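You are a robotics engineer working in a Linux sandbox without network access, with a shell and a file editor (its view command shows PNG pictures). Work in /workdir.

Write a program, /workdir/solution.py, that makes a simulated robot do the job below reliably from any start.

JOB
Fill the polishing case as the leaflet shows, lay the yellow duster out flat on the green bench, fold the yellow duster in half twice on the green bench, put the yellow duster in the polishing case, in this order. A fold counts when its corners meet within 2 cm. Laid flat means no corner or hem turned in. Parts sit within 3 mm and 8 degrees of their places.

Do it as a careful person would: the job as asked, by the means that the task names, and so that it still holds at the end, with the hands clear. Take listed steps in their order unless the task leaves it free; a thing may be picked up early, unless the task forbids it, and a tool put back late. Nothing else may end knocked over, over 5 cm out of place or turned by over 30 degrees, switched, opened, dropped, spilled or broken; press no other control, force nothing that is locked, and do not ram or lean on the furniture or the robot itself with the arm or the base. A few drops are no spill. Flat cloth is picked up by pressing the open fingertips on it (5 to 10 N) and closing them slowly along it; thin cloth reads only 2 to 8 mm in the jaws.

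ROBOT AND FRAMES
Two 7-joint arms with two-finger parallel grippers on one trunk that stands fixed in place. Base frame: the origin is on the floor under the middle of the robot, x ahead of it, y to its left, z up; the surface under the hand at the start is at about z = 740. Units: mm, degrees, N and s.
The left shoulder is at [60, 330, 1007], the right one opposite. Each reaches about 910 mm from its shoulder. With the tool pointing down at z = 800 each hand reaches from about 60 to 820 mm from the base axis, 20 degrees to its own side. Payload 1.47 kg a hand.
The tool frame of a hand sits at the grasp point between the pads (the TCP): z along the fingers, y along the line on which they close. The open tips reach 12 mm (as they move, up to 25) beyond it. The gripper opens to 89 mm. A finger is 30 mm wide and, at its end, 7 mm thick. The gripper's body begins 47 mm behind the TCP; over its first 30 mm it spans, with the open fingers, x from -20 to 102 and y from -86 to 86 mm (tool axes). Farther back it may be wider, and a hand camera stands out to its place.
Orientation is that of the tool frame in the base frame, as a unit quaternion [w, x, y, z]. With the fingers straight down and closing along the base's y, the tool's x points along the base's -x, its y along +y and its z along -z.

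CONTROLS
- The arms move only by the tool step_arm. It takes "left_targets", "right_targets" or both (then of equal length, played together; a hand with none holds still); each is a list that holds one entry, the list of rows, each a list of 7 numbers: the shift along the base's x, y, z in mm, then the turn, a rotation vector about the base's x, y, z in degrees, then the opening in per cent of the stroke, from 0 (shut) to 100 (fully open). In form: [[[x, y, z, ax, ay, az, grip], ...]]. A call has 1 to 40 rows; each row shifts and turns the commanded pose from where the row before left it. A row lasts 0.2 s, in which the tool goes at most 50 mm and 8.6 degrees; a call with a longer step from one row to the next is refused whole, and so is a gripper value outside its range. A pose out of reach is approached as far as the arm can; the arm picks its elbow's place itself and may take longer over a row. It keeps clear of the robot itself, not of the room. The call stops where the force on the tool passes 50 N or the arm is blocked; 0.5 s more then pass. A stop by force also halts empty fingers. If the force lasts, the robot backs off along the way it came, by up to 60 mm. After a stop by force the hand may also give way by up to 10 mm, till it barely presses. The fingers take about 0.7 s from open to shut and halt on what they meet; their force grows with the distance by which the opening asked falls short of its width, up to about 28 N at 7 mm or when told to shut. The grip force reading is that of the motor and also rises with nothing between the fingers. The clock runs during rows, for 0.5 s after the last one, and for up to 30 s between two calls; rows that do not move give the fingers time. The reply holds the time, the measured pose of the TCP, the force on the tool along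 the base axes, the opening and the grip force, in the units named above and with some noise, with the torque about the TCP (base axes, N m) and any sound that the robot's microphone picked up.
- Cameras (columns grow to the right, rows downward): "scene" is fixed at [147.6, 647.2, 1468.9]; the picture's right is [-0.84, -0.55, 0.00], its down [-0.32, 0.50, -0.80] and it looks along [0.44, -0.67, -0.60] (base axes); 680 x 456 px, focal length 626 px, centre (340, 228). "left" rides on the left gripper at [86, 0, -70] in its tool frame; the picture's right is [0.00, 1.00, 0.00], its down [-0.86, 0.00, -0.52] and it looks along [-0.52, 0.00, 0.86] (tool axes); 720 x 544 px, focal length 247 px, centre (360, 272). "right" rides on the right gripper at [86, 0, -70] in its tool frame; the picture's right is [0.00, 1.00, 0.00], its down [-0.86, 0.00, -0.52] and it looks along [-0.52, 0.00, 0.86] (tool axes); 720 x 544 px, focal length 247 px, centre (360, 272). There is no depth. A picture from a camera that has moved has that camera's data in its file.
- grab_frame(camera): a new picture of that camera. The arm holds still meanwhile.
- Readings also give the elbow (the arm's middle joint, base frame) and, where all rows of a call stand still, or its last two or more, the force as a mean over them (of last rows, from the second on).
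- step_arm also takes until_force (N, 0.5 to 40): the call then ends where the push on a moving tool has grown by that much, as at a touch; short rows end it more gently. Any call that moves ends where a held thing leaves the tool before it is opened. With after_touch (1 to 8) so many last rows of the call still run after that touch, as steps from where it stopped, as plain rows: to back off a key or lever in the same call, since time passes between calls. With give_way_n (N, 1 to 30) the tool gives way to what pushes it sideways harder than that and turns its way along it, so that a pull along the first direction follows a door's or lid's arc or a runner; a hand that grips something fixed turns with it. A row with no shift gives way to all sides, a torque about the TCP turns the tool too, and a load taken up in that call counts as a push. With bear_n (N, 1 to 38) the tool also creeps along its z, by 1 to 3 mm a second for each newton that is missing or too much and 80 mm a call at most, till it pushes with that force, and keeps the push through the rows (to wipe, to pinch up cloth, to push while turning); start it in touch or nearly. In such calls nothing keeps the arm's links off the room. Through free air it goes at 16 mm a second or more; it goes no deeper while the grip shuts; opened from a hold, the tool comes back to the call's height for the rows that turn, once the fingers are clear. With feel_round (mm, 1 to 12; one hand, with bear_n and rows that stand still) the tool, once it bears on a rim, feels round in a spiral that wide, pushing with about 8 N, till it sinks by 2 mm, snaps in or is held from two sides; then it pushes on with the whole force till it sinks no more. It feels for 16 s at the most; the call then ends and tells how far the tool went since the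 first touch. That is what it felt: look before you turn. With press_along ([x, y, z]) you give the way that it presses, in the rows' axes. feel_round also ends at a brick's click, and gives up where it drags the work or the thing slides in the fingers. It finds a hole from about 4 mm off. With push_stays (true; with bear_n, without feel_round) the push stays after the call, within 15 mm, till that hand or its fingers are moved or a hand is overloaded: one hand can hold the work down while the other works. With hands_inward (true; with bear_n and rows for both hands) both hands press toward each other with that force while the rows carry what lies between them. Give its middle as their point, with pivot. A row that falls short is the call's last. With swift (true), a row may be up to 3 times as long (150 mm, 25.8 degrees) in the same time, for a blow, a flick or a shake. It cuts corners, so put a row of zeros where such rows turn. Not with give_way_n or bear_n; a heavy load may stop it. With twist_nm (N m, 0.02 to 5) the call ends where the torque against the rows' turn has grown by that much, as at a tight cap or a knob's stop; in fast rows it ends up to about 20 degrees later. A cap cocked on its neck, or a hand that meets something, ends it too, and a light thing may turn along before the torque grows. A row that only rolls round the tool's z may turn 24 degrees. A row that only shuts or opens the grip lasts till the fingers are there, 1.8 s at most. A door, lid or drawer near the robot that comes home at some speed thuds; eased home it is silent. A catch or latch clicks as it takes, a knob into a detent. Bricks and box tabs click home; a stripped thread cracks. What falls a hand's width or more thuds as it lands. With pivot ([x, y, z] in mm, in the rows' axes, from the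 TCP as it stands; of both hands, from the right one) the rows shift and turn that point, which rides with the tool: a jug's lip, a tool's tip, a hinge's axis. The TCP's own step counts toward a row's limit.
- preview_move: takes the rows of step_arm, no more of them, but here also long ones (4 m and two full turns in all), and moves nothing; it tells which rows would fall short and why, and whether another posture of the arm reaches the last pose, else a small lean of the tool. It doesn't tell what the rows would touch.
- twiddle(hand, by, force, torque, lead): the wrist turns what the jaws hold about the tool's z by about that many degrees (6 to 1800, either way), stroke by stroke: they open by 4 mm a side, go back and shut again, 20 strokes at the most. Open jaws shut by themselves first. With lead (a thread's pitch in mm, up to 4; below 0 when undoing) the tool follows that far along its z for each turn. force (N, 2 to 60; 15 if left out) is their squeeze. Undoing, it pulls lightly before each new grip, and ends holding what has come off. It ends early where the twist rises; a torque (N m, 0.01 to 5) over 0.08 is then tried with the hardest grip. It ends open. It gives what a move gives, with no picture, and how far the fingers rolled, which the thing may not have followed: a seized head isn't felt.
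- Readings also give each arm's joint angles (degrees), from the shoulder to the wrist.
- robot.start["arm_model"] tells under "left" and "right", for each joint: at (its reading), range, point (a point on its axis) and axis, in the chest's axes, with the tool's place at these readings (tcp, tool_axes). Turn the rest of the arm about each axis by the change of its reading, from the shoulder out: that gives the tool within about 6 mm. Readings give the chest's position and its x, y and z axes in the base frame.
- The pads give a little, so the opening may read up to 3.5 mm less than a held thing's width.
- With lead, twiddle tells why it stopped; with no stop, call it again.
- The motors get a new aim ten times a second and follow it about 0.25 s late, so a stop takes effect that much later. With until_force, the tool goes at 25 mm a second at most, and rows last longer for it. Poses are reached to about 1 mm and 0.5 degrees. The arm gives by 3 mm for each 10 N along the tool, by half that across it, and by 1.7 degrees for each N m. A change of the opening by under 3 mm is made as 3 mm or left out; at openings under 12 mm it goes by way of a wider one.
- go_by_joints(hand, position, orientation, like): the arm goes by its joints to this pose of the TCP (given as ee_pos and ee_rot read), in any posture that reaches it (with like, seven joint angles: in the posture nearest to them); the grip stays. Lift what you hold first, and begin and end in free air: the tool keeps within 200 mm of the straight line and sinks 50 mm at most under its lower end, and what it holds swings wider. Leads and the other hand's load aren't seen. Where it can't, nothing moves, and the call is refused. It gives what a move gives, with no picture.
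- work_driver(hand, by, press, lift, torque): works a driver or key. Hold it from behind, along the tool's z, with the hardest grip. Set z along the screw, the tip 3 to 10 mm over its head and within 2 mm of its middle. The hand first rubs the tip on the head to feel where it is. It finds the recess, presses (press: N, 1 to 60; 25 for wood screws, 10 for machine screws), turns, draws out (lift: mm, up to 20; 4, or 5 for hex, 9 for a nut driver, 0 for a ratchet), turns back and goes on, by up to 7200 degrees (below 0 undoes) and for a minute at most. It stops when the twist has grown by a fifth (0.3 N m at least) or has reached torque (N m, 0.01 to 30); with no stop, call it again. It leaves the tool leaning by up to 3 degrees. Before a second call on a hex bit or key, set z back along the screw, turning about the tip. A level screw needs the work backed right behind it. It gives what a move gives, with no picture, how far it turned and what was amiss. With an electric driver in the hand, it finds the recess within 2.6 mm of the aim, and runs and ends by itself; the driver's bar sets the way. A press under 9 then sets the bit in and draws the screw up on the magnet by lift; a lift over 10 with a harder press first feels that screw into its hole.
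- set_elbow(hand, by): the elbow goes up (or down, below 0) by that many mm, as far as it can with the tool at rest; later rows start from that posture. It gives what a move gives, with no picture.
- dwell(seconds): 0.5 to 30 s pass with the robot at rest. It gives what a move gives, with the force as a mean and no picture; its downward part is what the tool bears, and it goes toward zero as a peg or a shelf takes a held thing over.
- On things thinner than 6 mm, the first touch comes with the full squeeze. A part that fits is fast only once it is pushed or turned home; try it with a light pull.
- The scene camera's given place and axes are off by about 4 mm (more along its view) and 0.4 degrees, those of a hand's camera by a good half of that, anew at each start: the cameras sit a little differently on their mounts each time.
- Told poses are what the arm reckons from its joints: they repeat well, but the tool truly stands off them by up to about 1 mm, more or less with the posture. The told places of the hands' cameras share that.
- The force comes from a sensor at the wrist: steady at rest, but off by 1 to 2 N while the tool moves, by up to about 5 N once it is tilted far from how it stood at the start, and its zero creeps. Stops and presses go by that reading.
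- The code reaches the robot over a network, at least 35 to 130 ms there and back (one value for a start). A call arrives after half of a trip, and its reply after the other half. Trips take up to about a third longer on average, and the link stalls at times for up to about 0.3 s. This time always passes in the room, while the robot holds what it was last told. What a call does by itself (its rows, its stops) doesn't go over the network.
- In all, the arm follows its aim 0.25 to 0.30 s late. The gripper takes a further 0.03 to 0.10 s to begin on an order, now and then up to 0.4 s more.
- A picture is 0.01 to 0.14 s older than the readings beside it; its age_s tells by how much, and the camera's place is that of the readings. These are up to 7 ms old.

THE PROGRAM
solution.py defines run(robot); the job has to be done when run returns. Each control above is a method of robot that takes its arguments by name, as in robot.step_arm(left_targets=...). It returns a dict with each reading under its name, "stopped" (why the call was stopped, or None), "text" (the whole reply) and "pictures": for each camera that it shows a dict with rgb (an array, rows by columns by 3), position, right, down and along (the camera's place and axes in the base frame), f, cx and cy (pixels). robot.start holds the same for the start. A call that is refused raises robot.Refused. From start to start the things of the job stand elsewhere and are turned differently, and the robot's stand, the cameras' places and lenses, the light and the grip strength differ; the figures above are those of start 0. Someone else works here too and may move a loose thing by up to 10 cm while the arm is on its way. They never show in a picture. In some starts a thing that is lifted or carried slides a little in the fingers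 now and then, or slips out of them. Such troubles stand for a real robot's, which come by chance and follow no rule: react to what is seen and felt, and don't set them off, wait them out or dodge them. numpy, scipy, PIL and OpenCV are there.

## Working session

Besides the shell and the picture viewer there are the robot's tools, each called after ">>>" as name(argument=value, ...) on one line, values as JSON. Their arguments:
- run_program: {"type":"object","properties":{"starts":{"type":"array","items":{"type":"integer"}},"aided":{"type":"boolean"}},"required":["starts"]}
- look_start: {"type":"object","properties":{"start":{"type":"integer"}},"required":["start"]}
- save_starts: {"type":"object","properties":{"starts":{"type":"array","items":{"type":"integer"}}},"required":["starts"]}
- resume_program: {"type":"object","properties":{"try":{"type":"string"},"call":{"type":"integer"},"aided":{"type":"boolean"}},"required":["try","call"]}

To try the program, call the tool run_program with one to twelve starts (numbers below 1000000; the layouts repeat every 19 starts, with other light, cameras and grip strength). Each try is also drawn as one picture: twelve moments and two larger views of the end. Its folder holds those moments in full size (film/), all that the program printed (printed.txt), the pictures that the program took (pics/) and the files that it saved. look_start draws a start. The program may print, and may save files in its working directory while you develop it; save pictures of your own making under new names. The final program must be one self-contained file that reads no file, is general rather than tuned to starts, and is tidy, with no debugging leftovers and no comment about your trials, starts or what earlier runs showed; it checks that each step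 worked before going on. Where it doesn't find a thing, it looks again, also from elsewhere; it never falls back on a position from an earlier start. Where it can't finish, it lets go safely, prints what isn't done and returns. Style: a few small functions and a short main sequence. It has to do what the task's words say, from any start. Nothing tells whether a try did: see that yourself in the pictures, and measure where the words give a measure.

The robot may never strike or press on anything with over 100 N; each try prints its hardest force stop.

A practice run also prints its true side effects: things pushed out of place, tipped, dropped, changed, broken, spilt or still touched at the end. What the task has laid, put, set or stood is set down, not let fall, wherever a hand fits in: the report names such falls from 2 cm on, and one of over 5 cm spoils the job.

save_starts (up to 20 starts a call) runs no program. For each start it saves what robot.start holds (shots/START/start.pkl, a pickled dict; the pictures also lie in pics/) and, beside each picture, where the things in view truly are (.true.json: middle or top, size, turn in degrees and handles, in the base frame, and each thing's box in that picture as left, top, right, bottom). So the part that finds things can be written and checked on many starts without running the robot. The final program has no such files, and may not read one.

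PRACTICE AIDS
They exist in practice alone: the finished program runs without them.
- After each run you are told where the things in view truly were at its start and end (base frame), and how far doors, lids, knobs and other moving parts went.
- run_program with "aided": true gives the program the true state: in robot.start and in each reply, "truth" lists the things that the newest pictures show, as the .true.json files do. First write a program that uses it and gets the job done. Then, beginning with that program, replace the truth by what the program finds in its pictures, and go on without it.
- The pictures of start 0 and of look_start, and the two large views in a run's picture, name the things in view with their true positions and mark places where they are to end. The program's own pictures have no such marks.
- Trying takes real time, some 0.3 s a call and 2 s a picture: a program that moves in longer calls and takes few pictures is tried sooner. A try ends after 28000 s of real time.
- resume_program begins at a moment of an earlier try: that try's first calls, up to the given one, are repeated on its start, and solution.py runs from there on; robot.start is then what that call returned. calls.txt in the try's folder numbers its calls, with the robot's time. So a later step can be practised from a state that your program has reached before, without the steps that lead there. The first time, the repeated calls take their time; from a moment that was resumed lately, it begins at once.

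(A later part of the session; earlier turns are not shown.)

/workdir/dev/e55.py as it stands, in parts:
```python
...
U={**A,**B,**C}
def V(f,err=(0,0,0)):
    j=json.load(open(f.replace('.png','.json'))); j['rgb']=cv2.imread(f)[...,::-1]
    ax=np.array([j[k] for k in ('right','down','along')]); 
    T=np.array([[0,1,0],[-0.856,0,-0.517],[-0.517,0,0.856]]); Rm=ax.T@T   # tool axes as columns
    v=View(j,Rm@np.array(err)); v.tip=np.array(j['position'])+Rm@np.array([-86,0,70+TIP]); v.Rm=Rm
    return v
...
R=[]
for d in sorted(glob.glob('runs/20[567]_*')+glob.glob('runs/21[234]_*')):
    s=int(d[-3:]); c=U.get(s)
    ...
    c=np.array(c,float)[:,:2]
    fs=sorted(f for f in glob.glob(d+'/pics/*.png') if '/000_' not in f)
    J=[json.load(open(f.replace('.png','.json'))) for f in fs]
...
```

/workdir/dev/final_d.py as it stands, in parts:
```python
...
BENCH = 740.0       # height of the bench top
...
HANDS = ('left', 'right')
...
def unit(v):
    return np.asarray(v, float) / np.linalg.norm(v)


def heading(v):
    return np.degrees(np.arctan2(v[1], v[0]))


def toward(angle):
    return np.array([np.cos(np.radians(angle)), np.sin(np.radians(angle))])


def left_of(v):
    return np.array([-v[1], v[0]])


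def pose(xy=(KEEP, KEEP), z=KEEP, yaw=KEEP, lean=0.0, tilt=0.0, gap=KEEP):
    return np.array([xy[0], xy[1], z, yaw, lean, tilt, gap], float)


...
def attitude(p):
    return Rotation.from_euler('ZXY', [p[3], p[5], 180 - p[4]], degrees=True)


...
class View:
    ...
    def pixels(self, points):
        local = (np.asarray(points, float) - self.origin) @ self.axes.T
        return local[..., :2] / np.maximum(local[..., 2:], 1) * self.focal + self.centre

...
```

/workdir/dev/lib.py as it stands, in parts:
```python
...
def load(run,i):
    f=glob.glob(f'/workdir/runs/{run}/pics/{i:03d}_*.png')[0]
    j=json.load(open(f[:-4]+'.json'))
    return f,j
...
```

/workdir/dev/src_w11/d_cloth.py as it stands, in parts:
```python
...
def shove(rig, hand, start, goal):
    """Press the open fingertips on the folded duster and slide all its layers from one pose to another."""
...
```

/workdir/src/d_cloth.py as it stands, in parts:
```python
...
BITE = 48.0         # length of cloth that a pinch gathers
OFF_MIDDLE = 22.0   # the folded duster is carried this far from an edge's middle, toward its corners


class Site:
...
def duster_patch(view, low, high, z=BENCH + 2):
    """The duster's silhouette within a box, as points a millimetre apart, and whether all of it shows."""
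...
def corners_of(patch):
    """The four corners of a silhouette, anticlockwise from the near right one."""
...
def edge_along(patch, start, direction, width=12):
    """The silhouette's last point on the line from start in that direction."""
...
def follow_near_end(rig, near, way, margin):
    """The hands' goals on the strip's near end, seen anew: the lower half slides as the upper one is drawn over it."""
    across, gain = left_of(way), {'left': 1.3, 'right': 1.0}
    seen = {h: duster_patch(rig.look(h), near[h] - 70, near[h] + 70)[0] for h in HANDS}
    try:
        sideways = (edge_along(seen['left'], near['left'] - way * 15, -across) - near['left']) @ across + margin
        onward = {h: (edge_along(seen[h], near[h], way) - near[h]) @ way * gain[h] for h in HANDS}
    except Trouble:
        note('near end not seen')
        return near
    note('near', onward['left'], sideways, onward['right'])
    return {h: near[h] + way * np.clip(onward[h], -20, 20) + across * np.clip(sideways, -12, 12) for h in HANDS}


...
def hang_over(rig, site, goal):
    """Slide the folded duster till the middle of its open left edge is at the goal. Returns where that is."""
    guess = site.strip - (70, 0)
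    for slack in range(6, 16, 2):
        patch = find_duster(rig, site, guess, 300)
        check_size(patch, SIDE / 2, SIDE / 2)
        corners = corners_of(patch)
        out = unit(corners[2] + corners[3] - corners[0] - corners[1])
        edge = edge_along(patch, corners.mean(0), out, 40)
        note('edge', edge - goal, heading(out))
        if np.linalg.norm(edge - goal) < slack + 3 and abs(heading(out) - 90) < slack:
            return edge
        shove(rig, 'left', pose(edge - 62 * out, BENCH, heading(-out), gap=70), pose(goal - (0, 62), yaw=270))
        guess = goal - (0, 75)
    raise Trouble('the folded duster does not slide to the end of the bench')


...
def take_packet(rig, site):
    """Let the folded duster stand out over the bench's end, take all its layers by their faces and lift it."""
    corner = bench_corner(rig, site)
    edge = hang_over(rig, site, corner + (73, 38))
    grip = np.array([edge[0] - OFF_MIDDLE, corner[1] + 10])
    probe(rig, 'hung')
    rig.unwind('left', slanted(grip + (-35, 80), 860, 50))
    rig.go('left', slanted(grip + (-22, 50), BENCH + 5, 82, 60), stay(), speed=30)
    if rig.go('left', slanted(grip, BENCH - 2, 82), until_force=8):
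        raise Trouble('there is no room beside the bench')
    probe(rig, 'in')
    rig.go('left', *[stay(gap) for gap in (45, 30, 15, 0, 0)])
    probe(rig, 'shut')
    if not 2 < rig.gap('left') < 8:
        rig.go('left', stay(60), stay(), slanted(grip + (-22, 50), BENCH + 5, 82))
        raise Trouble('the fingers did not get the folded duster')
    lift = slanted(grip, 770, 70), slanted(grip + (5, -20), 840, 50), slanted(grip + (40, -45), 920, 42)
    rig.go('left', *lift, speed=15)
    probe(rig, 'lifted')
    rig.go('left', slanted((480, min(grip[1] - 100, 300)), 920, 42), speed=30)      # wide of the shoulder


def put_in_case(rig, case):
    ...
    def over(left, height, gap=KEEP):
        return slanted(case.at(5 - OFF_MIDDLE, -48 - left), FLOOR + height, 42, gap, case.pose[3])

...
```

```bash
cd /workdir; python3 - <<'E'
import json,numpy as np,glob
for l in open('runs/213_start368/probes.txt'):
    p=json.loads(l); print(p[0],p[1],p[2:3])
for d in sorted(glob.glob('runs/20[56]_*')+glob.glob('runs/213_*')):
    P=[json.loads(l) for l in open(d+'/probes.txt')]
    F=[p for p in P if p[0]=='F2']; S=[p for p in P if p[0]=='shut']
    if not S: continue
    h=np.array(S[-1][2][:3]); c=np.array(F[-1][1]); o=c-[h[0],h[1]-10,740]
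    print(d[-3:],'hung B1',o[1].round(),'T1',o[0].round(),'B2',o[2].round(), 'x %.0f'%h[0], [l for l in open(d+'/notes.txt') if l.startswith('edge')][-1].strip())
E
```

```text
flat [[372.0, -63.0, 741.0], [673.0, -62.0, 741.0], [675.0, 239.0, 741.0], [381.0, 234.0, 741.0]] []
F1 [[371.0, 84.0, 742.0], [378.0, 77.0, 741.0], [679.0, 111.0, 741.0], [672.0, 111.0, 741.0]] []
F2 [[361.0, 77.0, 742.0], [369.0, 71.0, 741.0], [369.0, 65.0, 745.0], [365.0, 65.0, 744.0]] []
F2 [[355.0, 439.0, 713.0], [364.0, 430.0, 712.0], [362.0, 436.0, 735.0], [357.0, 437.0, 734.0]] []
shut [[350.0, 442.0, 763.0], [386.0, 427.0, 735.0], [360.0, 429.0, 764.0], [355.0, 430.0, 764.0]] [[412.5, 414.6, 750.6, 179.0, -24.7, 60.2, 0.0]]
laid [[505.0, -195.0, 793.0], [542.0, -204.0, 764.0], [514.0, -210.0, 793.0], [509.0, -211.0, 793.0]] [[565.9, -220.2, 775.4, 178.8, -24.2, 42.2, 0.0]]
case [[504.0, -181.0, 759.0], [516.0, -186.0, 759.0], [514.0, -196.0, 763.0], [507.0, -195.0, 762.0]] []
319 hung B1 [-46.  14.  -4.] T1 [-58.  23.  -5.] B2 [-50.  27.  -4.] x 362 edge [1.0, -3.9] 90.57
320 hung B1 [-46.  21.  -7.] T1 [-54.  25.  -8.] B2 [-54.  32.  -3.] x 268 edge [7.1, -0.6] 88.05
321 hung B1 [-42.  16.  -6.] T1 [-52.  26.  -9.] B2 [-51.  28.  -1.] x 311 edge [3.1, -2.4] 89.06
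322 hung B1 [-52.  25. -14.] T1 [-60.  31. -15.] B2 [-48.  30.  -6.] x 312 edge [1.5, -0.6] 89.43
323 hung B1 [-46.  18.  -3.] T1 [-52.  23.  -3.] B2 [-45.  26.   0.] x 359 edge [1.0, -2.1] 90.58
324 hung B1 [-53.  30. -22.] T1 [-61.  35. -22.] B2 [-40.  39. -11.] x 417 edge [5.1, -1.4] 88.05
326 hung B1 [-47.  28. -13.] T1 [-57.  30. -14.] B2 [-44.  31.  -8.] x 308 edge [2.1, -0.8] 88.30
327 hung B1 [-48.  25. -14.] T1 [-58.  30. -15.] B2 [-49.  30.  -9.] x 412 edge [3.1, 2.5] 89.24
328 hung B1 [-44.  22. -11.] T1 [-55.  27. -10.] B2 [-52.  29.  -4.] x 310 edge [1.5, -2.0] 90.00
329 hung B1 [-52.  27.  -9.] T1 [-61.  34. -12.] B2 [-49.  31.  -4.] x 315 edge [4.0, -1.3] 88.88
330 hung B1 [-48.  21. -10.] T1 [-57.  27. -11.] B2 [-51.  28.  -5.] x 410 edge [2.5, -0.0] 90.00
332 hung B1 [-38.  30. -17.] T1 [-46.  34. -18.] B2 [-52.  30.  -6.] x 410 edge [1.0, 0.2] 90.00
333 hung B1 [-52.  26. -18.] T1 [-59.  30. -20.] B2 [-51.  29.  -9.] x 361 edge [1.5, -1.1] 89.25
334 hung B1 [-48.  24. -10.] T1 [-58.  31. -12.] B2 [-41.  34.  -7.] x 360 edge [0.5, -1.1] 90.57
335 hung B1 [-37.  24. -17.] T1 [-46.  32. -14.] B2 [-52.  26.  -3.] x 363 edge [4.1, 2.1] 88.44
336 hung B1 [-49.  27. -10.] T1 [-57.  36. -11.] B2 [-48.  30.  -2.] x 412 edge [3.5, -0.7] 90.76
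337 hung B1 [-46.  22. -10.] T1 [-58.  32. -13.] B2 [-43.  31.  -6.] x 308 edge [-1.0, -0.5] 90.75
338 hung B1 [-47.  27. -12.] T1 [-57.  32. -12.] B2 [-50.  29.  -5.] x 363 edge [4.6, -0.5] 88.48
339 hung B1 [-50.  28. -17.] T1 [-61.  32. -20.] B2 [-53.  28.  -5.] x 267 edge [7.5, 0.6] 89.44
340 hung B1 [-48.  26. -19.] T1 [-58.  31. -19.] B2 [-47.  32. -13.] x 311 edge [2.0, 0.4] 89.43
341 hung B1 [-53.  20.  -9.] T1 [-58.  31. -12.] B2 [-50.  27.   0.] x 311 edge [0.5, -1.2] 90.38
342 hung B1 [-52.  27. -13.] T1 [-57.  32. -15.] B2 [-46.  31.  -7.] x 363 edge [4.0, -0.2] 89.62
367 hung B1 [-49.  31. -14.] T1 [-58.  40. -19.] B2 [-40.  40. -11.] x 310 edge [0.5, 0.9] 90.19
368 hung B1 [-48.  25. -28.] T1 [-58.  34. -27.] B2 [-50.  31.  -5.] x 412 edge [3.0, -0.7] 90.00
369 hung B1 [-49.  32. -16.] T1 [-58.  40. -19.] B2 [-49.  35.  -9.] x 362 edge [3.5, 2.8] 89.44
370 hung B1 [-46.  18.  -8.] T1 [-53.  32. -18.] B2 [-48.  30. -10.] x 408 edge [0.5, -0.5] 90.95
371 hung B1 [-39.  31. -10.] T1 [-45.  37. -11.] B2 [-53.  37.  -6.] x 361 edge [2.0, 0.6] 90.00Traceback (most recent call last):
  File "<stdin>", line 5, in <module>
FileNotFoundError: [Errno 2] No such file or directory: 'runs/213_start372/probes.txt'
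```

```bash
cd /workdir; cat > dev/e60.py <<'E'
src=open('dev/e55.py').read()
exec(src.split('R=[]')[0])
U.update({381:[[523,-236],[537,-240],[535,-247],[532,-250]],392:[[461,-37],[478,-42],[473,-49],[468,-44]],393:[[512,-146],[522,-151],[518,-145],[513,-141]],394:[[413,-89],[420,-105],[414,-108],[410,-98]],395:[[455,-195],[467,-196],[470,-203],[464,-200]],396:[[371,-142],[380,-151],[378,-154],[362,-151]],397:[[401,-92],[420,-96],[421,-97],[415,-98]],398:[[415,-28],[420,-34],[411,-51],[409,-50]],399:[[466,-133],[477,-136],[462,-141],[460,-141]],400:[[536,-232],[548,-233],[535,-244],[531,-243]],401:[[466,-146],[478,-149],[468,-147],[464,-147]],386:[[421,-83],[430,-86],[426,-91],[422,-88]]})
def gap(v):
    u,w=v.pixels(v.tip).round().astype(int)
    g=v.rgb[w+25:w+45,u-60:u+61].max(2); dark=(g<g.min(1).mean()+0.35*(np.percentile(g,90)-g.min(1).mean())).mean(0)>0.5
    l,_=ndimage.label(dark); runs=sorted([np.flatnonzero(l==k) for k in range(1,l.max()+1)],key=len)[-2:]
    c=np.concatenate(runs); return c.max()-c.min()
R=[]
for d in sorted(glob.glob('runs/20[567]_*')+glob.glob('runs/21[2345]_*')):
    s=int(d[-3:]); c=U.get(s)
    if d in('runs/214_start386','runs/213_start381'): continue
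    pg=np.nan
    try: PP=list(map(json.loads,open(d+'/probes.txt')))
    except Exception: PP=[]
    if c is None:
        try: c=[p for p in PP if p[0]=='case'][-1][1]
        except Exception: continue
    for p in PP:
        if p[0]=='b': pg=p[4][1]
    c=np.array(c,float)[:,:2]
    fs=sorted(f for f in glob.glob(d+'/pics/*.png') if '/000_' not in f)
    J=[json.load(open(f.replace('.png','.json'))) for f in fs]
    i=[i for i,(f,j) in enumerate(zip(fs,J)) if 'right' in f and j['position'][2]<880 and j['along'][1]>0.6 and abs(j['right'][2])>0.2][-1]
    k=[m for m in range(i) if 'left' in fs[m] and abs(J[m]['position'][2]-1040)<4][-1]
    cal=[m for m in range(i) if 'left' in fs[m] and abs(J[m]['position'][2]-1140)<4][-2:]
    one,other=(duster_patch(V(fs[m]),(200,-110),(1000,600))[0].mean(0) for m in cal)
    err=attitude(pose(yaw=90)).inv().apply(np.append((one-other)/2,0))
    patch,_=duster_patch(V(fs[k],err),(200,-130),(900,400)); corners=corners_of(patch)
    way = unit(corners[3] - corners[2]); across = left_of(way)
    width = (edge_along(patch, corners[2] + way * 30, across) - corners[2]) @ across
    lanes = {'left': 25, 'right': width - 22}
    far = {h: edge_along(patch, corners[2] + across * lanes[h], -way, 15) for h in HANDS}
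    near = {h: edge_along(patch, corners[3] + across * lanes[h], way) for h in HANDS}
    vs={'left':V(fs[i-1],err),'right':V(fs[i])}
    seen = {h: duster_patch(vs[h], near[h] - 70, near[h] + 70)[0] for h in HANDS}
    side = (edge_along(seen['left'], near['left'] - way * 15, -across) - near['left']) @ across + 25
    on = [(edge_along(seen[h], near[h], way) - near[h]) @ way for h in HANDS]
    L=[np.linalg.norm(far[h]-near[h]) for h in HANDS]
    skew=(far['right']-far['left'])@way
    bow=(edge_along(patch,corners[2]+way*50+across*20,-across,6)-corners[2])@across
    gain={'205':1,'206':1.4}.get(d[5:8],1.3); bias={'207':3,'212':3,'214':3,'215':2}.get(d[5:8],0)
    e=c[2:].mean(0)-c[:2].mean(0)
    R.append([s,*on,side,*L,width,skew,bow,(corners[2]-far['left'])@way,gap(vs['right']),gap(vs['left']),heading(-way),err[0],-e[0]-(gain-1.3)*on[0],e[1]-bias,*(c[0]-c[1]),*(c[3]-c[2])]); print(d[5:8],np.round(R[-1]).astype(int).tolist(),pg)
R=np.array(R); pickle.dump(R,open('dev/e60.pkl','wb'))
E
python3 dev/e60.py > dev/e60.txt; tail -75 dev/e60.txt | tr -d ',' | cut -c1-110; cat > dev/e61.py <<'E'
import pickle,numpy as np,itertools
R=pickle.load(open('dev/e60.pkl','rb'))
N='s onL onR side LL LR width skew bow cfar gR gL head errx along lat ax ay bx by'.split()
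def reg(cols,y):
    X=np.c_[R[:,cols],np.ones(len(R))]; w=np.linalg.lstsq(X,R[:,y],rcond=None)[0]; r=R[:,y]-X@w
    H=np.diag(X@np.linalg.pinv(X)); return round((r/(1-H)).std(),2),[N[c] for c in cols],w.round(2).tolist()
for y in range(14,18):
    print(N[y],reg([],y))
    for n in (1,2,3):
        for r in sorted(reg(list(c),y) for c in itertools.combinations(range(1,14),n))[:3]: print('   ',r)
E
python3 dev/e61.py
```

```text
205 [319 -6 -21 -1 309 314 152 -10 -2 2 79 82 6 -3 0 0 -12 3 -6 0] 4.0
205 [320 -9 -10 0 306 302 150 -9 -2 2 76 83 4 0 2 2 -10 2 -6 -3] 4.1
205 [321 -11 -17 -7 313 315 151 -13 -3 0 79 81 5 -1 5 -4 -10 7 -6 -2] 3.6
205 [322 3 -1 0 307 311 156 -11 2 7 97 82 6 -2 -5 -3 -9 2 -5 4] 11.5
205 [323 -4 -7 4 302 301 151 -9 -1 2 71 84 5 -2 1 -4 -8 1 -9 6] 2.0
205 [324 -11 -6 -6 307 308 151 -11 -1 3 78 82 5 -1 -16 0 -11 3 -4 4] 3.6
205 [326 -6 -9 -3 307 308 151 -11 -3 0 79 82 6 0 -6 -6 -9 3 -4 2] 3.5
205 [327 -10 -10 -5 310 307 153 -10 -1 2 77 83 4 -1 -4 -5 -11 1 -4 3] 3.6
205 [328 -7 -15 2 312 311 154 -11 -1 1 76 82 5 -2 2 -2 -12 1 -4 1] 4.1
205 [329 -6 -18 5 308 313 150 -11 -3 0 79 88 5 3 -8 -6 -9 6 -3 4] 3.6
205 [330 6 -1 4 312 315 155 -13 -2 0 80 88 7 1 3 -6 -10 2 -4 1] 3.5
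206 [332 -8 -15 3 309 309 156 -10 2 8 80 79 5 -3 12 -8 -9 4 -1 3] 3.7
206 [333 -3 -8 1 308 312 154 -12 0 5 102 84 7 1 -1 -8 -10 4 -3 2] 11.5
206 [334 -5 -21 -2 310 314 152 -10 -2 1 76 86 5 -1 -8 1 -10 5 -6 1] 4.0
206 [335 8 2 4 309 315 154 -9 1 7 77 82 7 0 12 -6 -8 5 -7 8] 2.1
206 [336 7 -1 0 303 308 151 -10 -1 1 102 81 5 3 -3 -10 -10 4 -6 4] 11.9
206 [337 -5 -23 -3 309 311 151 -10 -3 1 76 88 6 2 -4 -9 -11 7 -8 3] 3.7
206 [338 6 2 4 308 310 156 -10 3 8 102 80 6 -1 1 -8 -11 1 -5 4] 11.2
206 [339 3 6 2 313 312 152 -11 -1 2 99 82 5 0 2 -14 -12 3 -7 2] 12.0
206 [340 -11 -3 -9 308 305 152 -7 -2 1 79 80 5 -3 -1 -6 -13 3 -6 1] 3.5
206 [341 4 -1 1 304 308 151 -11 -1 1 75 82 6 1 -3 -10 -6 7 -4 3] 1.5
206 [342 2 1 -2 305 308 152 -12 -1 2 81 79 5 -4 -4 -8 -7 2 -8 1] 4.8
207 [343 7 -3 0 310 312 152 -10 -3 1 80 82 7 0 -4 -4 -11 4 -8 0] nan
207 [344 -7 -8 -3 307 307 151 -12 -1 2 102 84 6 0 9 -10 -14 2 -2 3] nan
207 [348 -2 -18 7 309 315 154 -10 3 9 73 87 8 -1 -4 -8 -10 5 -6 10] nan
207 [349 -5 -9 3 305 306 150 -12 -2 1 82 84 6 -1 6 -1 -11 5 -5 3] nan
207 [350 5 -11 -2 307 311 152 -11 -1 3 99 81 6 0 -10 -9 -8 8 -4 4] nan
207 [351 -5 -19 3 306 312 152 -11 -2 1 78 84 6 0 -2 -2 -9 5 0 8] nan
207 [352 0 -6 5 307 306 154 -8 3 8 76 78 6 -2 2 -12 -10 2 -5 7] nan
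212 [353 -6 -14 -2 311 315 152 -9 -2 1 78 75 7 -1 -2 -12 -10 2 -3 0] nan
212 [354 -3 -15 3 307 311 151 -11 -1 2 80 81 6 -3 -2 -2 -9 4 -4 2] nan
212 [355 9 -4 3 309 312 151 -9 -3 1 84 80 6 -5 -2 3 -10 7 -6 1] nan
212 [356 -8 -21 -2 309 312 152 -10 -2 2 80 82 6 -1 2 -4 -12 1 -5 2] nan
212 [357 -7 -10 1 306 306 152 -9 1 7 81 82 6 0 -2 -2 -10 1 -7 2] nan
212 [358 5 -7 -2 307 311 155 -9 5 9 78 78 8 -1 -6 -15 -12 4 -5 4] nan
212 [359 -7 -14 -1 308 307 153 -10 -1 2 79 83 5 -3 -1 -1 -12 3 -2 3] nan
212 [360 -8 -19 0 307 312 150 -11 -3 0 101 82 5 3 6 -10 -8 1 -3 2] nan
212 [361 -4 -19 8 313 313 155 -11 -2 2 81 85 6 -1 1 -10 -9 2 -5 1] nan
212 [362 -6 -17 -4 306 313 151 -12 -1 3 74 81 6 -3 -16 -2 -7 9 -4 6] nan
212 [364 -3 -15 6 307 311 150 -11 -2 0 96 81 8 -2 8 -5 -9 6 -2 0] nan
212 [365 -6 -23 6 308 311 156 -8 5 10 74 75 8 -6 3 -9 -12 6 4 6] nan
213 [367 -10 -11 -5 304 308 148 -12 -3 0 78 79 4 0 -12 2 -8 11 -5 4] nan
213 [368 8 -2 8 311 309 153 -10 -2 1 75 84 5 2 0 -12 -12 5 -7 1] nan
213 [369 -5 -18 1 309 312 153 -10 -2 1 80 81 7 -1 -4 -8 -8 11 -3 2] nan
213 [370 8 -9 5 307 312 157 -13 4 4 97 80 7 -2 2 -2 -7 13 -6 4] nan
213 [371 -10 -11 -4 310 312 151 -13 -4 0 73 87 6 1 12 0 -6 5 -1 1] nan
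213 [373 4 -4 0 309 312 156 -9 2 8 102 80 7 -3 -6 -14 -7 10 -9 0] nan
213 [374 9 -14 0 310 310 151 -6 -3 2 73 76 5 4 6 -15 -18 1 -6 -3] nan
213 [377 10 7 3 302 295 147 -3 -1 -3 107 82 10 0 4 -4 -9 4 -6 2] nan
213 [378 -8 -22 -5 309 308 152 -8 -1 2 80 81 5 -1 -2 -8 -7 7 -5 0] nan
213 [379 -2 -14 4 304 309 153 -9 2 7 98 83 6 -3 -2 -12 -10 8 -3 3] nan
214 [382 4 -5 3 307 309 151 -9 -1 2 80 82 5 -1 -5 0 -11 5 -7 2] nan
214 [383 -5 -17 6 306 311 150 -10 -2 1 79 79 5 -1 0 3 -9 13 -3 1] nan
214 [384 9 -3 9 310 311 155 -9 1 9 79 86 9 -3 2 -5 -12 1 -5 1] nan
214 [385 -6 -14 7 307 308 155 -9 2 10 99 81 6 0 12 -12 -10 5 -2 4] nan
214 [387 -4 -14 1 308 316 152 -13 -2 1 95 85 6 1 1 -4 -9 6 -5 3] nan
214 [388 -10 -13 -4 306 303 147 -6 -1 1 76 80 7 0 9 0 -9 5 -11 10] nan
214 [389 -6 -10 2 308 307 154 -9 1 9 98 83 6 1 8 -2 -9 3 0 0] nan
214 [390 -12 -4 -6 308 305 148 -10 -3 0 75 84 4 1 2 0 -12 0 -5 5] nan
214 [391 6 -8 3 304 309 157 -15 4 2 97 80 10 0 -12 0 -5 14 -11 2] nan
215 [381 -2 -15 -5 309 313 151 -8 -3 0 75 76 8 0 -4 -12 -14 4 -3 -3] nan
215 [386 -4 -8 3 310 310 155 -11 -1 6 103 85 5 -5 2 -7 -9 3 -4 3] nan
215 [392 8 -7 -5 313 313 150 -7 -2 3 101 78 8 -2 -1 -9 -17 5 -5 5] nan
215 [393 -10 -18 -3 301 305 151 -8 1 9 78 84 6 -5 2 4 -10 5 -5 4] nan
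215 [394 6 -2 3 307 312 159 -12 6 8 79 83 8 -1 4 -8 -7 16 -4 10] nan
215 [395 -2 -16 5 302 306 146 -9 0 2 81 86 21 -3 -6 -8 -12 1 -6 3] nan
215 [396 -9 -19 0 310 313 154 -9 2 9 78 81 6 1 6 -8 -9 9 -16 3] nan
215 [397 -2 -17 -5 316 311 148 -4 -3 3 77 77 7 -1 -8 -6 -19 4 -6 -1] nan
215 [398 -7 -14 1 301 307 154 -9 4 7 97 77 6 -4 8 -22 -5 6 -2 1] nan
215 [399 -6 -12 6 309 306 149 -11 -3 0 79 81 4 -3 10 -8 -11 3 -2 0] nan
215 [400 -2 -15 9 308 307 151 -10 -2 0 80 84 6 -1 9 -13 -12 1 -4 1] nan
215 [401 -9 -25 2 305 307 152 -8 -1 2 74 83 5 -4 6 -2 -12 3 -4 0] nan
along (np.float64(6.37), [], [0.06])
    (np.float64(6.12), ['side'], [0.49, -0.31])
    (np.float64(6.33), ['LR'], [-0.29, 90.61])
    (np.float64(6.38), ['head'], [-0.32, 2.08])
    (np.float64(5.99), ['onL', 'side'], [-0.27, 0.65, -1.08])
    (np.float64(6.02), ['side', 'head'], [0.57, -0.58, 3.3])
    (np.float64(6.07), ['side', 'LR'], [0.5, -0.31, 95.24])
    (np.float64(5.96), ['side', 'LL', 'LR'], [0.56, 0.71, -0.64, -23.64])
    (np.float64(5.96), ['side', 'LR', 'head'], [0.58, -0.32, -0.6, 102.32])
    (np.float64(5.98), ['onL', 'side', 'LR'], [-0.25, 0.64, -0.25, 76.49])
lat (np.float64(5.13), [], [-5.93])
    (np.float64(5.0), ['gL'], [0.49, -45.81])
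    (np.float64(5.02), ['gR'], [-0.13, 4.65])
    (np.float64(5.02), ['width'], [-0.5, 70.56])
    (np.float64(4.91), ['gR', 'gL'], [-0.12, 0.47, -34.11])
    (np.float64(4.91), ['side', 'gL'], [-0.3, 0.58, -53.56])
    (np.float64(4.92), ['width', 'gL'], [-0.47, 0.46, 27.68])
    (np.float64(4.83), ['cfar', 'gL', 'errx'], [-0.46, 0.51, -0.7, -46.85])
    (np.float64(4.84), ['side', 'gL', 'errx'], [-0.34, 0.67, -0.55, -61.47])
    (np.float64(4.85), ['side', 'gR', 'gL'], [-0.27, -0.11, 0.56, -42.32])
ax (np.float64(2.59), [], [-10.08])
    (np.float64(2.33), ['skew'], [-0.64, -16.47])
    (np.float64(2.38), ['LL'], [-0.41, 114.56])
    (np.float64(2.52), ['width'], [0.29, -54.36])
    (np.float64(1.99), ['LL', 'skew'], [-0.41, -0.64, 108.24])
    (np.float64(2.18), ['LL', 'width'], [-0.46, 0.37, 74.48])
    (np.float64(2.23), ['LL', 'LR'], [-0.62, 0.28, 94.28])
    (np.float64(1.93), ['LL', 'width', 'skew'], [-0.44, 0.23, -0.55, 84.21])
    (np.float64(1.97), ['LL', 'skew', 'bow'], [-0.36, -0.64, 0.18, 95.6])
    (np.float64(2.01), ['LL', 'skew', 'cfar'], [-0.4, -0.67, 0.1, 105.38])
ay (np.float64(3.42), [], [4.72])
    (np.float64(3.35), ['LR'], [0.22, -62.6])
    (np.float64(3.35), ['skew'], [-0.46, 0.12])
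    (np.float64(3.36), ['bow'], [0.43, 4.98])
    (np.float64(3.14), ['LL', 'LR'], [-0.57, 0.48, 32.93])
    (np.float64(3.24), ['bow', 'cfar'], [1.11, -0.58, 7.17])
    (np.float64(3.25), ['skew', 'bow'], [-0.46, 0.43, 0.39])
    (np.float64(3.05), ['LR', 'bow', 'cfar'], [0.29, 1.27, -0.7, -82.58])
    (np.float64(3.12), ['LL', 'LR', 'gL'], [-0.58, 0.48, -0.19, 47.25])
    (np.float64(3.16), ['LL', 'LR', 'bow'], [-0.48, 0.44, 0.28, 15.72])
```

```bash
cd /workdir; cat > dev/e62.py <<'E'
import pickle,numpy as np
R=pickle.load(open('dev/e60.pkl','rb')); rng=np.random.default_rng(0); N=30000
def spread(f):
    a,b,s=f[:,:2],f[:,2:4],f[:,4:]
    P=np.stack([a/2,-a/2,s-b/2,s+b/2],1); return np.hypot(np.linalg.norm(P[:,:,None]-P[:,None],axis=-1).max((1,2)),4)
for name,al in (('now',R[:,14]),('corr',R[:,14]+0.15*R[:,1]-0.6*R[:,3])):
    F=np.c_[R[:,16:20],-al,R[:,15]]; print(name,F.mean(0).round(1),F.std(0).round(1))
    S=F[rng.integers(len(F),size=N)]; S=F.mean(0)+(S-F.mean(0))*0.95+rng.normal(size=(N,6))*F.std(0)*0.35
    for by in (2,3,4,5,6):
        print(by,['%d: %.3f/%.3f'%(lg,(spread(S+sh)<20).mean(),((spread(S+sh)<20)&(spread(S+sh+[0.7,2.2,0.7,-.5,.9,5.9])<20)).mean()) for lg in (-1,0,1,2,3) for sh in [np.array([0,0,0,0,-lg,by])]])
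E
python3 dev/e62.py
python3 - <<'E'
def sub(f,a,b,n=1):
    s=open(f).read(); assert s.count(a)==n,(f,a,s.count(a)); open(f,'w').write(s.replace(a,b))
f='/workdir/src/d_cloth.py'
sub(f,"toward its corners\n","toward its corners\nSKEW = 4.0          # it is turned this much at the bench's end, so that its loose corners stand out least\n")
sub(f,"abs(heading(out) - 90) < slack:","abs(heading(out) - 90 - SKEW) < slack:")
sub(f,"""        shove(rig, 'left', pose(edge - 62 * out, BENCH, heading(-out), gap=70), pose(goal - (0, 62), yaw=270))
""","""        end = pose(goal - 62 * toward(90 + SKEW), yaw=270 + SKEW)
        shove(rig, 'left', pose(edge - 62 * out, BENCH, heading(-out), gap=70), end)
""")
sub(f,"corner + (73, 38))","corner + (73, 37))")
sub(f,"FLOOR + height, 42, gap, case.pose[3])","FLOOR + height, 42, gap, case.pose[3] - SKEW)")
sub(f,"gain = left_of(way), {'left': 1.3, 'right': 1.0}","gain = left_of(way), {'left': 1.45, 'right': 1.0}")
E
grep -n "def follow_near_end" -A 14 src/d_cloth.py; cat dev/lp.py | head -20
```

```text
now [-10.1   4.7  -4.8   2.6  -0.1  -5.9] [2.6 3.4 2.8 2.7 6.3 5.1]
2 ['-1: 0.834/0.809', '0: 0.842/0.814', '1: 0.841/0.811', '2: 0.838/0.802', '3: 0.828/0.788']
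3 ['-1: 0.852/0.815', '0: 0.859/0.818', '1: 0.857/0.811', '2: 0.851/0.798', '3: 0.840/0.781']
4 ['-1: 0.867/0.815', '0: 0.873/0.813', '1: 0.870/0.803', '2: 0.861/0.787', '3: 0.848/0.766']
5 ['-1: 0.878/0.806', '0: 0.884/0.801', '1: 0.879/0.787', '2: 0.867/0.768', '3: 0.852/0.743']
6 ['-1: 0.886/0.791', '0: 0.890/0.784', '1: 0.883/0.767', '2: 0.870/0.743', '3: 0.851/0.716']
corr [-10.1   4.7  -4.8   2.6   0.7  -5.9] [2.6 3.4 2.8 2.7 5.8 5.1]
2 ['-1: 0.826/0.804', '0: 0.848/0.824', '1: 0.865/0.839', '2: 0.875/0.844', '3: 0.874/0.841']
3 ['-1: 0.849/0.813', '0: 0.867/0.828', '1: 0.882/0.839', '2: 0.891/0.841', '3: 0.887/0.833']
4 ['-1: 0.867/0.814', '0: 0.884/0.825', '1: 0.897/0.830', '2: 0.902/0.829', '3: 0.896/0.817']
5 ['-1: 0.881/0.808', '0: 0.897/0.816', '1: 0.906/0.816', '2: 0.908/0.810', '3: 0.899/0.794']
6 ['-1: 0.893/0.795', '0: 0.906/0.799', '1: 0.911/0.793', '2: 0.909/0.784', '3: 0.899/0.768']
206:def follow_near_end(rig, near, way, margin):
207-    """The hands' goals on the strip's near end, seen anew: the lower half slides as the upper one is drawn over it."""
208-    across, gain = left_of(way), {'left': 1.45, 'right': 1.0}
209-    seen = {h: duster_patch(rig.look(h), near[h] - 70, near[h] + 70)[0] for h in HANDS}
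210-    try:
211-        sideways = (edge_along(seen['left'], near['left'] - way * 15, -across) - near['left']) @ across + margin
212-        onward = {h: (edge_along(seen[h], near[h], way) - near[h]) @ way * gain[h] for h in HANDS}
213-    except Trouble:
214-        note('near end not seen')
215-        return near
216-    note('near', onward['left'], sideways, onward['right'])
217-    return {h: near[h] + way * np.clip(onward[h], -20, 20) + across * np.clip(sideways, -12, 12) for h in HANDS}
218-
219-
220-def fold_second(rig, site, bite=56, short=46):
# last N pictures of a run: lp.py run N cols scale [crop]
import cv2,glob,numpy as np,sys
d=sys.argv[1].replace('_','_start'); fs=[f for f in sorted(glob.glob(f'runs/{d}/pics/*.png')) if '/000_' not in f]
sel=eval(sys.argv[2]); fs=fs[-sel:] if isinstance(sel,int) else [fs[i] for i in sel]
cols=int(sys.argv[3]); sc=float(sys.argv[4]); crop=eval(sys.argv[5]) if len(sys.argv)>5 else (0,456,20,700)
ims=[]
for f in fs:
    im=cv2.imread(f); im=cv2.copyMakeBorder(im,0,544-im.shape[0],0,720-im.shape[1],0)
    im=np.ascontiguousarray(im[crop[0]:crop[1],crop[2]:crop[3]]); im=cv2.resize(im,None,fx=sc,fy=sc,interpolation=cv2.INTER_AREA if sc<1 else cv2.INTER_CUBIC)
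    cv2.putText(im,f.split('/')[-1][:5],(5,14),0,0.5,(0,0,255),1); ims.append(im)
while len(ims)%cols: ims.append(ims[0]*0)
cv2.imwrite('dev/a.png',np.vstack([np.hstack(ims[i:i+cols]) for i in range(0,len(ims),cols)]))
```

```bash
cd /workdir; grep -n "SKEW" -n src/*.py; grep -n "def follow_near_end" -A60 src/d_cloth.py; grep -n "follow_near_end" src/*.py; cat dev/t.sh
```

```text
src/d_cloth.py:7:SKEW = 4.0          # it is turned this much at the bench's end, so that its loose corners stand out least
src/d_cloth.py:296:        if np.linalg.norm(edge - goal) < slack + 3 and abs(heading(out) - 90 - SKEW) < slack:
src/d_cloth.py:298:        end = pose(goal - 62 * toward(90 + SKEW), yaw=270 + SKEW)
src/d_cloth.py:334:        return slanted(case.at(5 - OFF_MIDDLE, -48 - left), FLOOR + height, 42, gap, case.pose[3] - SKEW)
206:def follow_near_end(rig, near, way, margin):
207-    """The hands' goals on the strip's near end, seen anew: the lower half slides as the upper one is drawn over it."""
208-    across, gain = left_of(way), {'left': 1.45, 'right': 1.0}
209-    seen = {h: duster_patch(rig.look(h), near[h] - 70, near[h] + 70)[0] for h in HANDS}
210-    try:
211-        sideways = (edge_along(seen['left'], near['left'] - way * 15, -across) - near['left']) @ across + margin
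212-        onward = {h: (edge_along(seen[h], near[h], way) - near[h]) @ way * gain[h] for h in HANDS}
213-    except Trouble:
214-        note('near end not seen')
215-        return near
216-    note('near', onward['left'], sideways, onward['right'])
217-    return {h: near[h] + way * np.clip(onward[h], -20, 20) + across * np.clip(sideways, -12, 12) for h in HANDS}
218-
219-
220-def fold_second(rig, site, bite=56, short=46):
221-    """Take the strip's far end, both layers, and lay it over on the near end."""
222-    patch = find_strip(rig, site)
223-    corners = corners_of(patch)
224-    way = unit(corners[3] - corners[2])
225-    across = left_of(way)
226-    width = (edge_along(patch, corners[2] + way * 30, across) - corners[2]) @ across
227-    lanes = {'left': 25, 'right': width - 22}
228-    far = {h: edge_along(patch, corners[2] + across * lanes[h], -way, 15) for h in HANDS}
229-    near = {h: edge_along(patch, corners[3] + across * lanes[h], way) for h in HANDS}
230-    probe(rig, 'b0', corners, far['left'], near['left'], far['right'], near['right'])
231-    yaw = {'left': heading(across), 'right': heading(-across)}
232-    lean, ahead = {'left': 0, 'right': 10}, {'left': -1, 'right': 1}
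233-
234-    def hands(share, z, tilt, more=0.0, gap=KEEP, spread=5, aside=0):
235-        """Poses at that share of the way, `more` mm further on, pointing back by tilt."""
236-        return [pose(far[h] + (near[h] - far[h]) * share + way * more + across * aside, z,
237-                     yaw[h], lean[h] + spread, -tilt * ahead[h], gap) for h in HANDS]
238-
239-    starts = dict(zip(HANDS, hands(0, BENCH, 0, bite / 2 - 3, bite, 0)))
240-    starts['left'][5] = -1.9
241-    for hand, p in starts.items():
242-        rig.unwind(hand, pose(p[:2] - toward(p[3]) * 100, 940, p[3]))
243-    rig.move({h: [pose(p[:2] - toward(p[3]) * 40, 860, *p[3:])] for h, p in starts.items()})
244-    slips = {h: ahead[h] * bite / 2 for h in HANDS}
245-    if pinch(rig, starts, 11, slips)[0] > 9:    # a short upper layer wedges the jaws: undo that and take more of it
246-        rig.go('left', *closing(starts['left'], slips['left'])[-4::-1], bear_n=11)
247-        pinch(rig, {'left': starts['left'] + np.pad(6 * way, (0, 5))}, 11, slips)
248-    together(rig, hands(0, 790, 0, bite + 8), hands(0.32, 830, 0), speed=12)
249-    probe(rig, 'lift2')
250-    if not (1 < rig.gap('left') < 9 and 1 < rig.gap('right') < 14.5) or layer_left_behind(rig.look('left')):
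251-        lay_back = hands(0, 775, 0, 45), hands(0, 750, 0, 25), hands(0, 750, 0, 25, 40), hands(0, 790, 0, 0)
252-        smooth = hands(0, 790, 0, 80, 0), hands(0, 745, 0, 80), hands(0, 745, 0, -10), hands(0, 860, 0)
253-        together(rig, *lay_back, speed=10)
254-        together(rig, *smooth, speed=12)
255-        raise Trouble('the hands do not hold both layers cleanly')
256-    together(rig, hands(0.5, 843, 5), hands(0.68, 820, 12), hands(0.76, 796, 17), speed=12)
257-    probe(rig, 'mid')
258-    near.update(follow_near_end(rig, near, way, lanes['left'] - 2))
259-    together(rig, hands(1, 761, 22, -short), speed=12)
260-    probe(rig, 'b')
261-    together(rig, hands(1, 761, 22, -short, 40), hands(1, 808, 8, 30 - short), speed=8)
262-    together(rig, hands(1, 825, 0, -30, 0), speed=30)
263-    probe(rig, 'let2')
264-    together(rig, hands(1, 780, 0, -56, aside=-8), hands(1, 744, 0, -12, aside=-8), speed=8)    # pat the corners down
265-    rig.rise(HANDS, 860)
266-    probe(rig, 'pat')
src/d_cloth.py:206:def follow_near_end(rig, near, way, margin):
src/d_cloth.py:258:    near.update(follow_near_end(rig, near, way, lanes['left'] - 2))
#!/bin/bash
# tidy build
cd /workdir; cat src/a_core.py src/b_see.py src/c_case.py src/d_cloth.py src/e_main.py | sed -E '/^\s*(note|probe|delta)\(/d; s/(except .*) as e:/\1:/' > solution.py; python3 -m py_compile solution.py && ls -d runs/* | tail -1
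```

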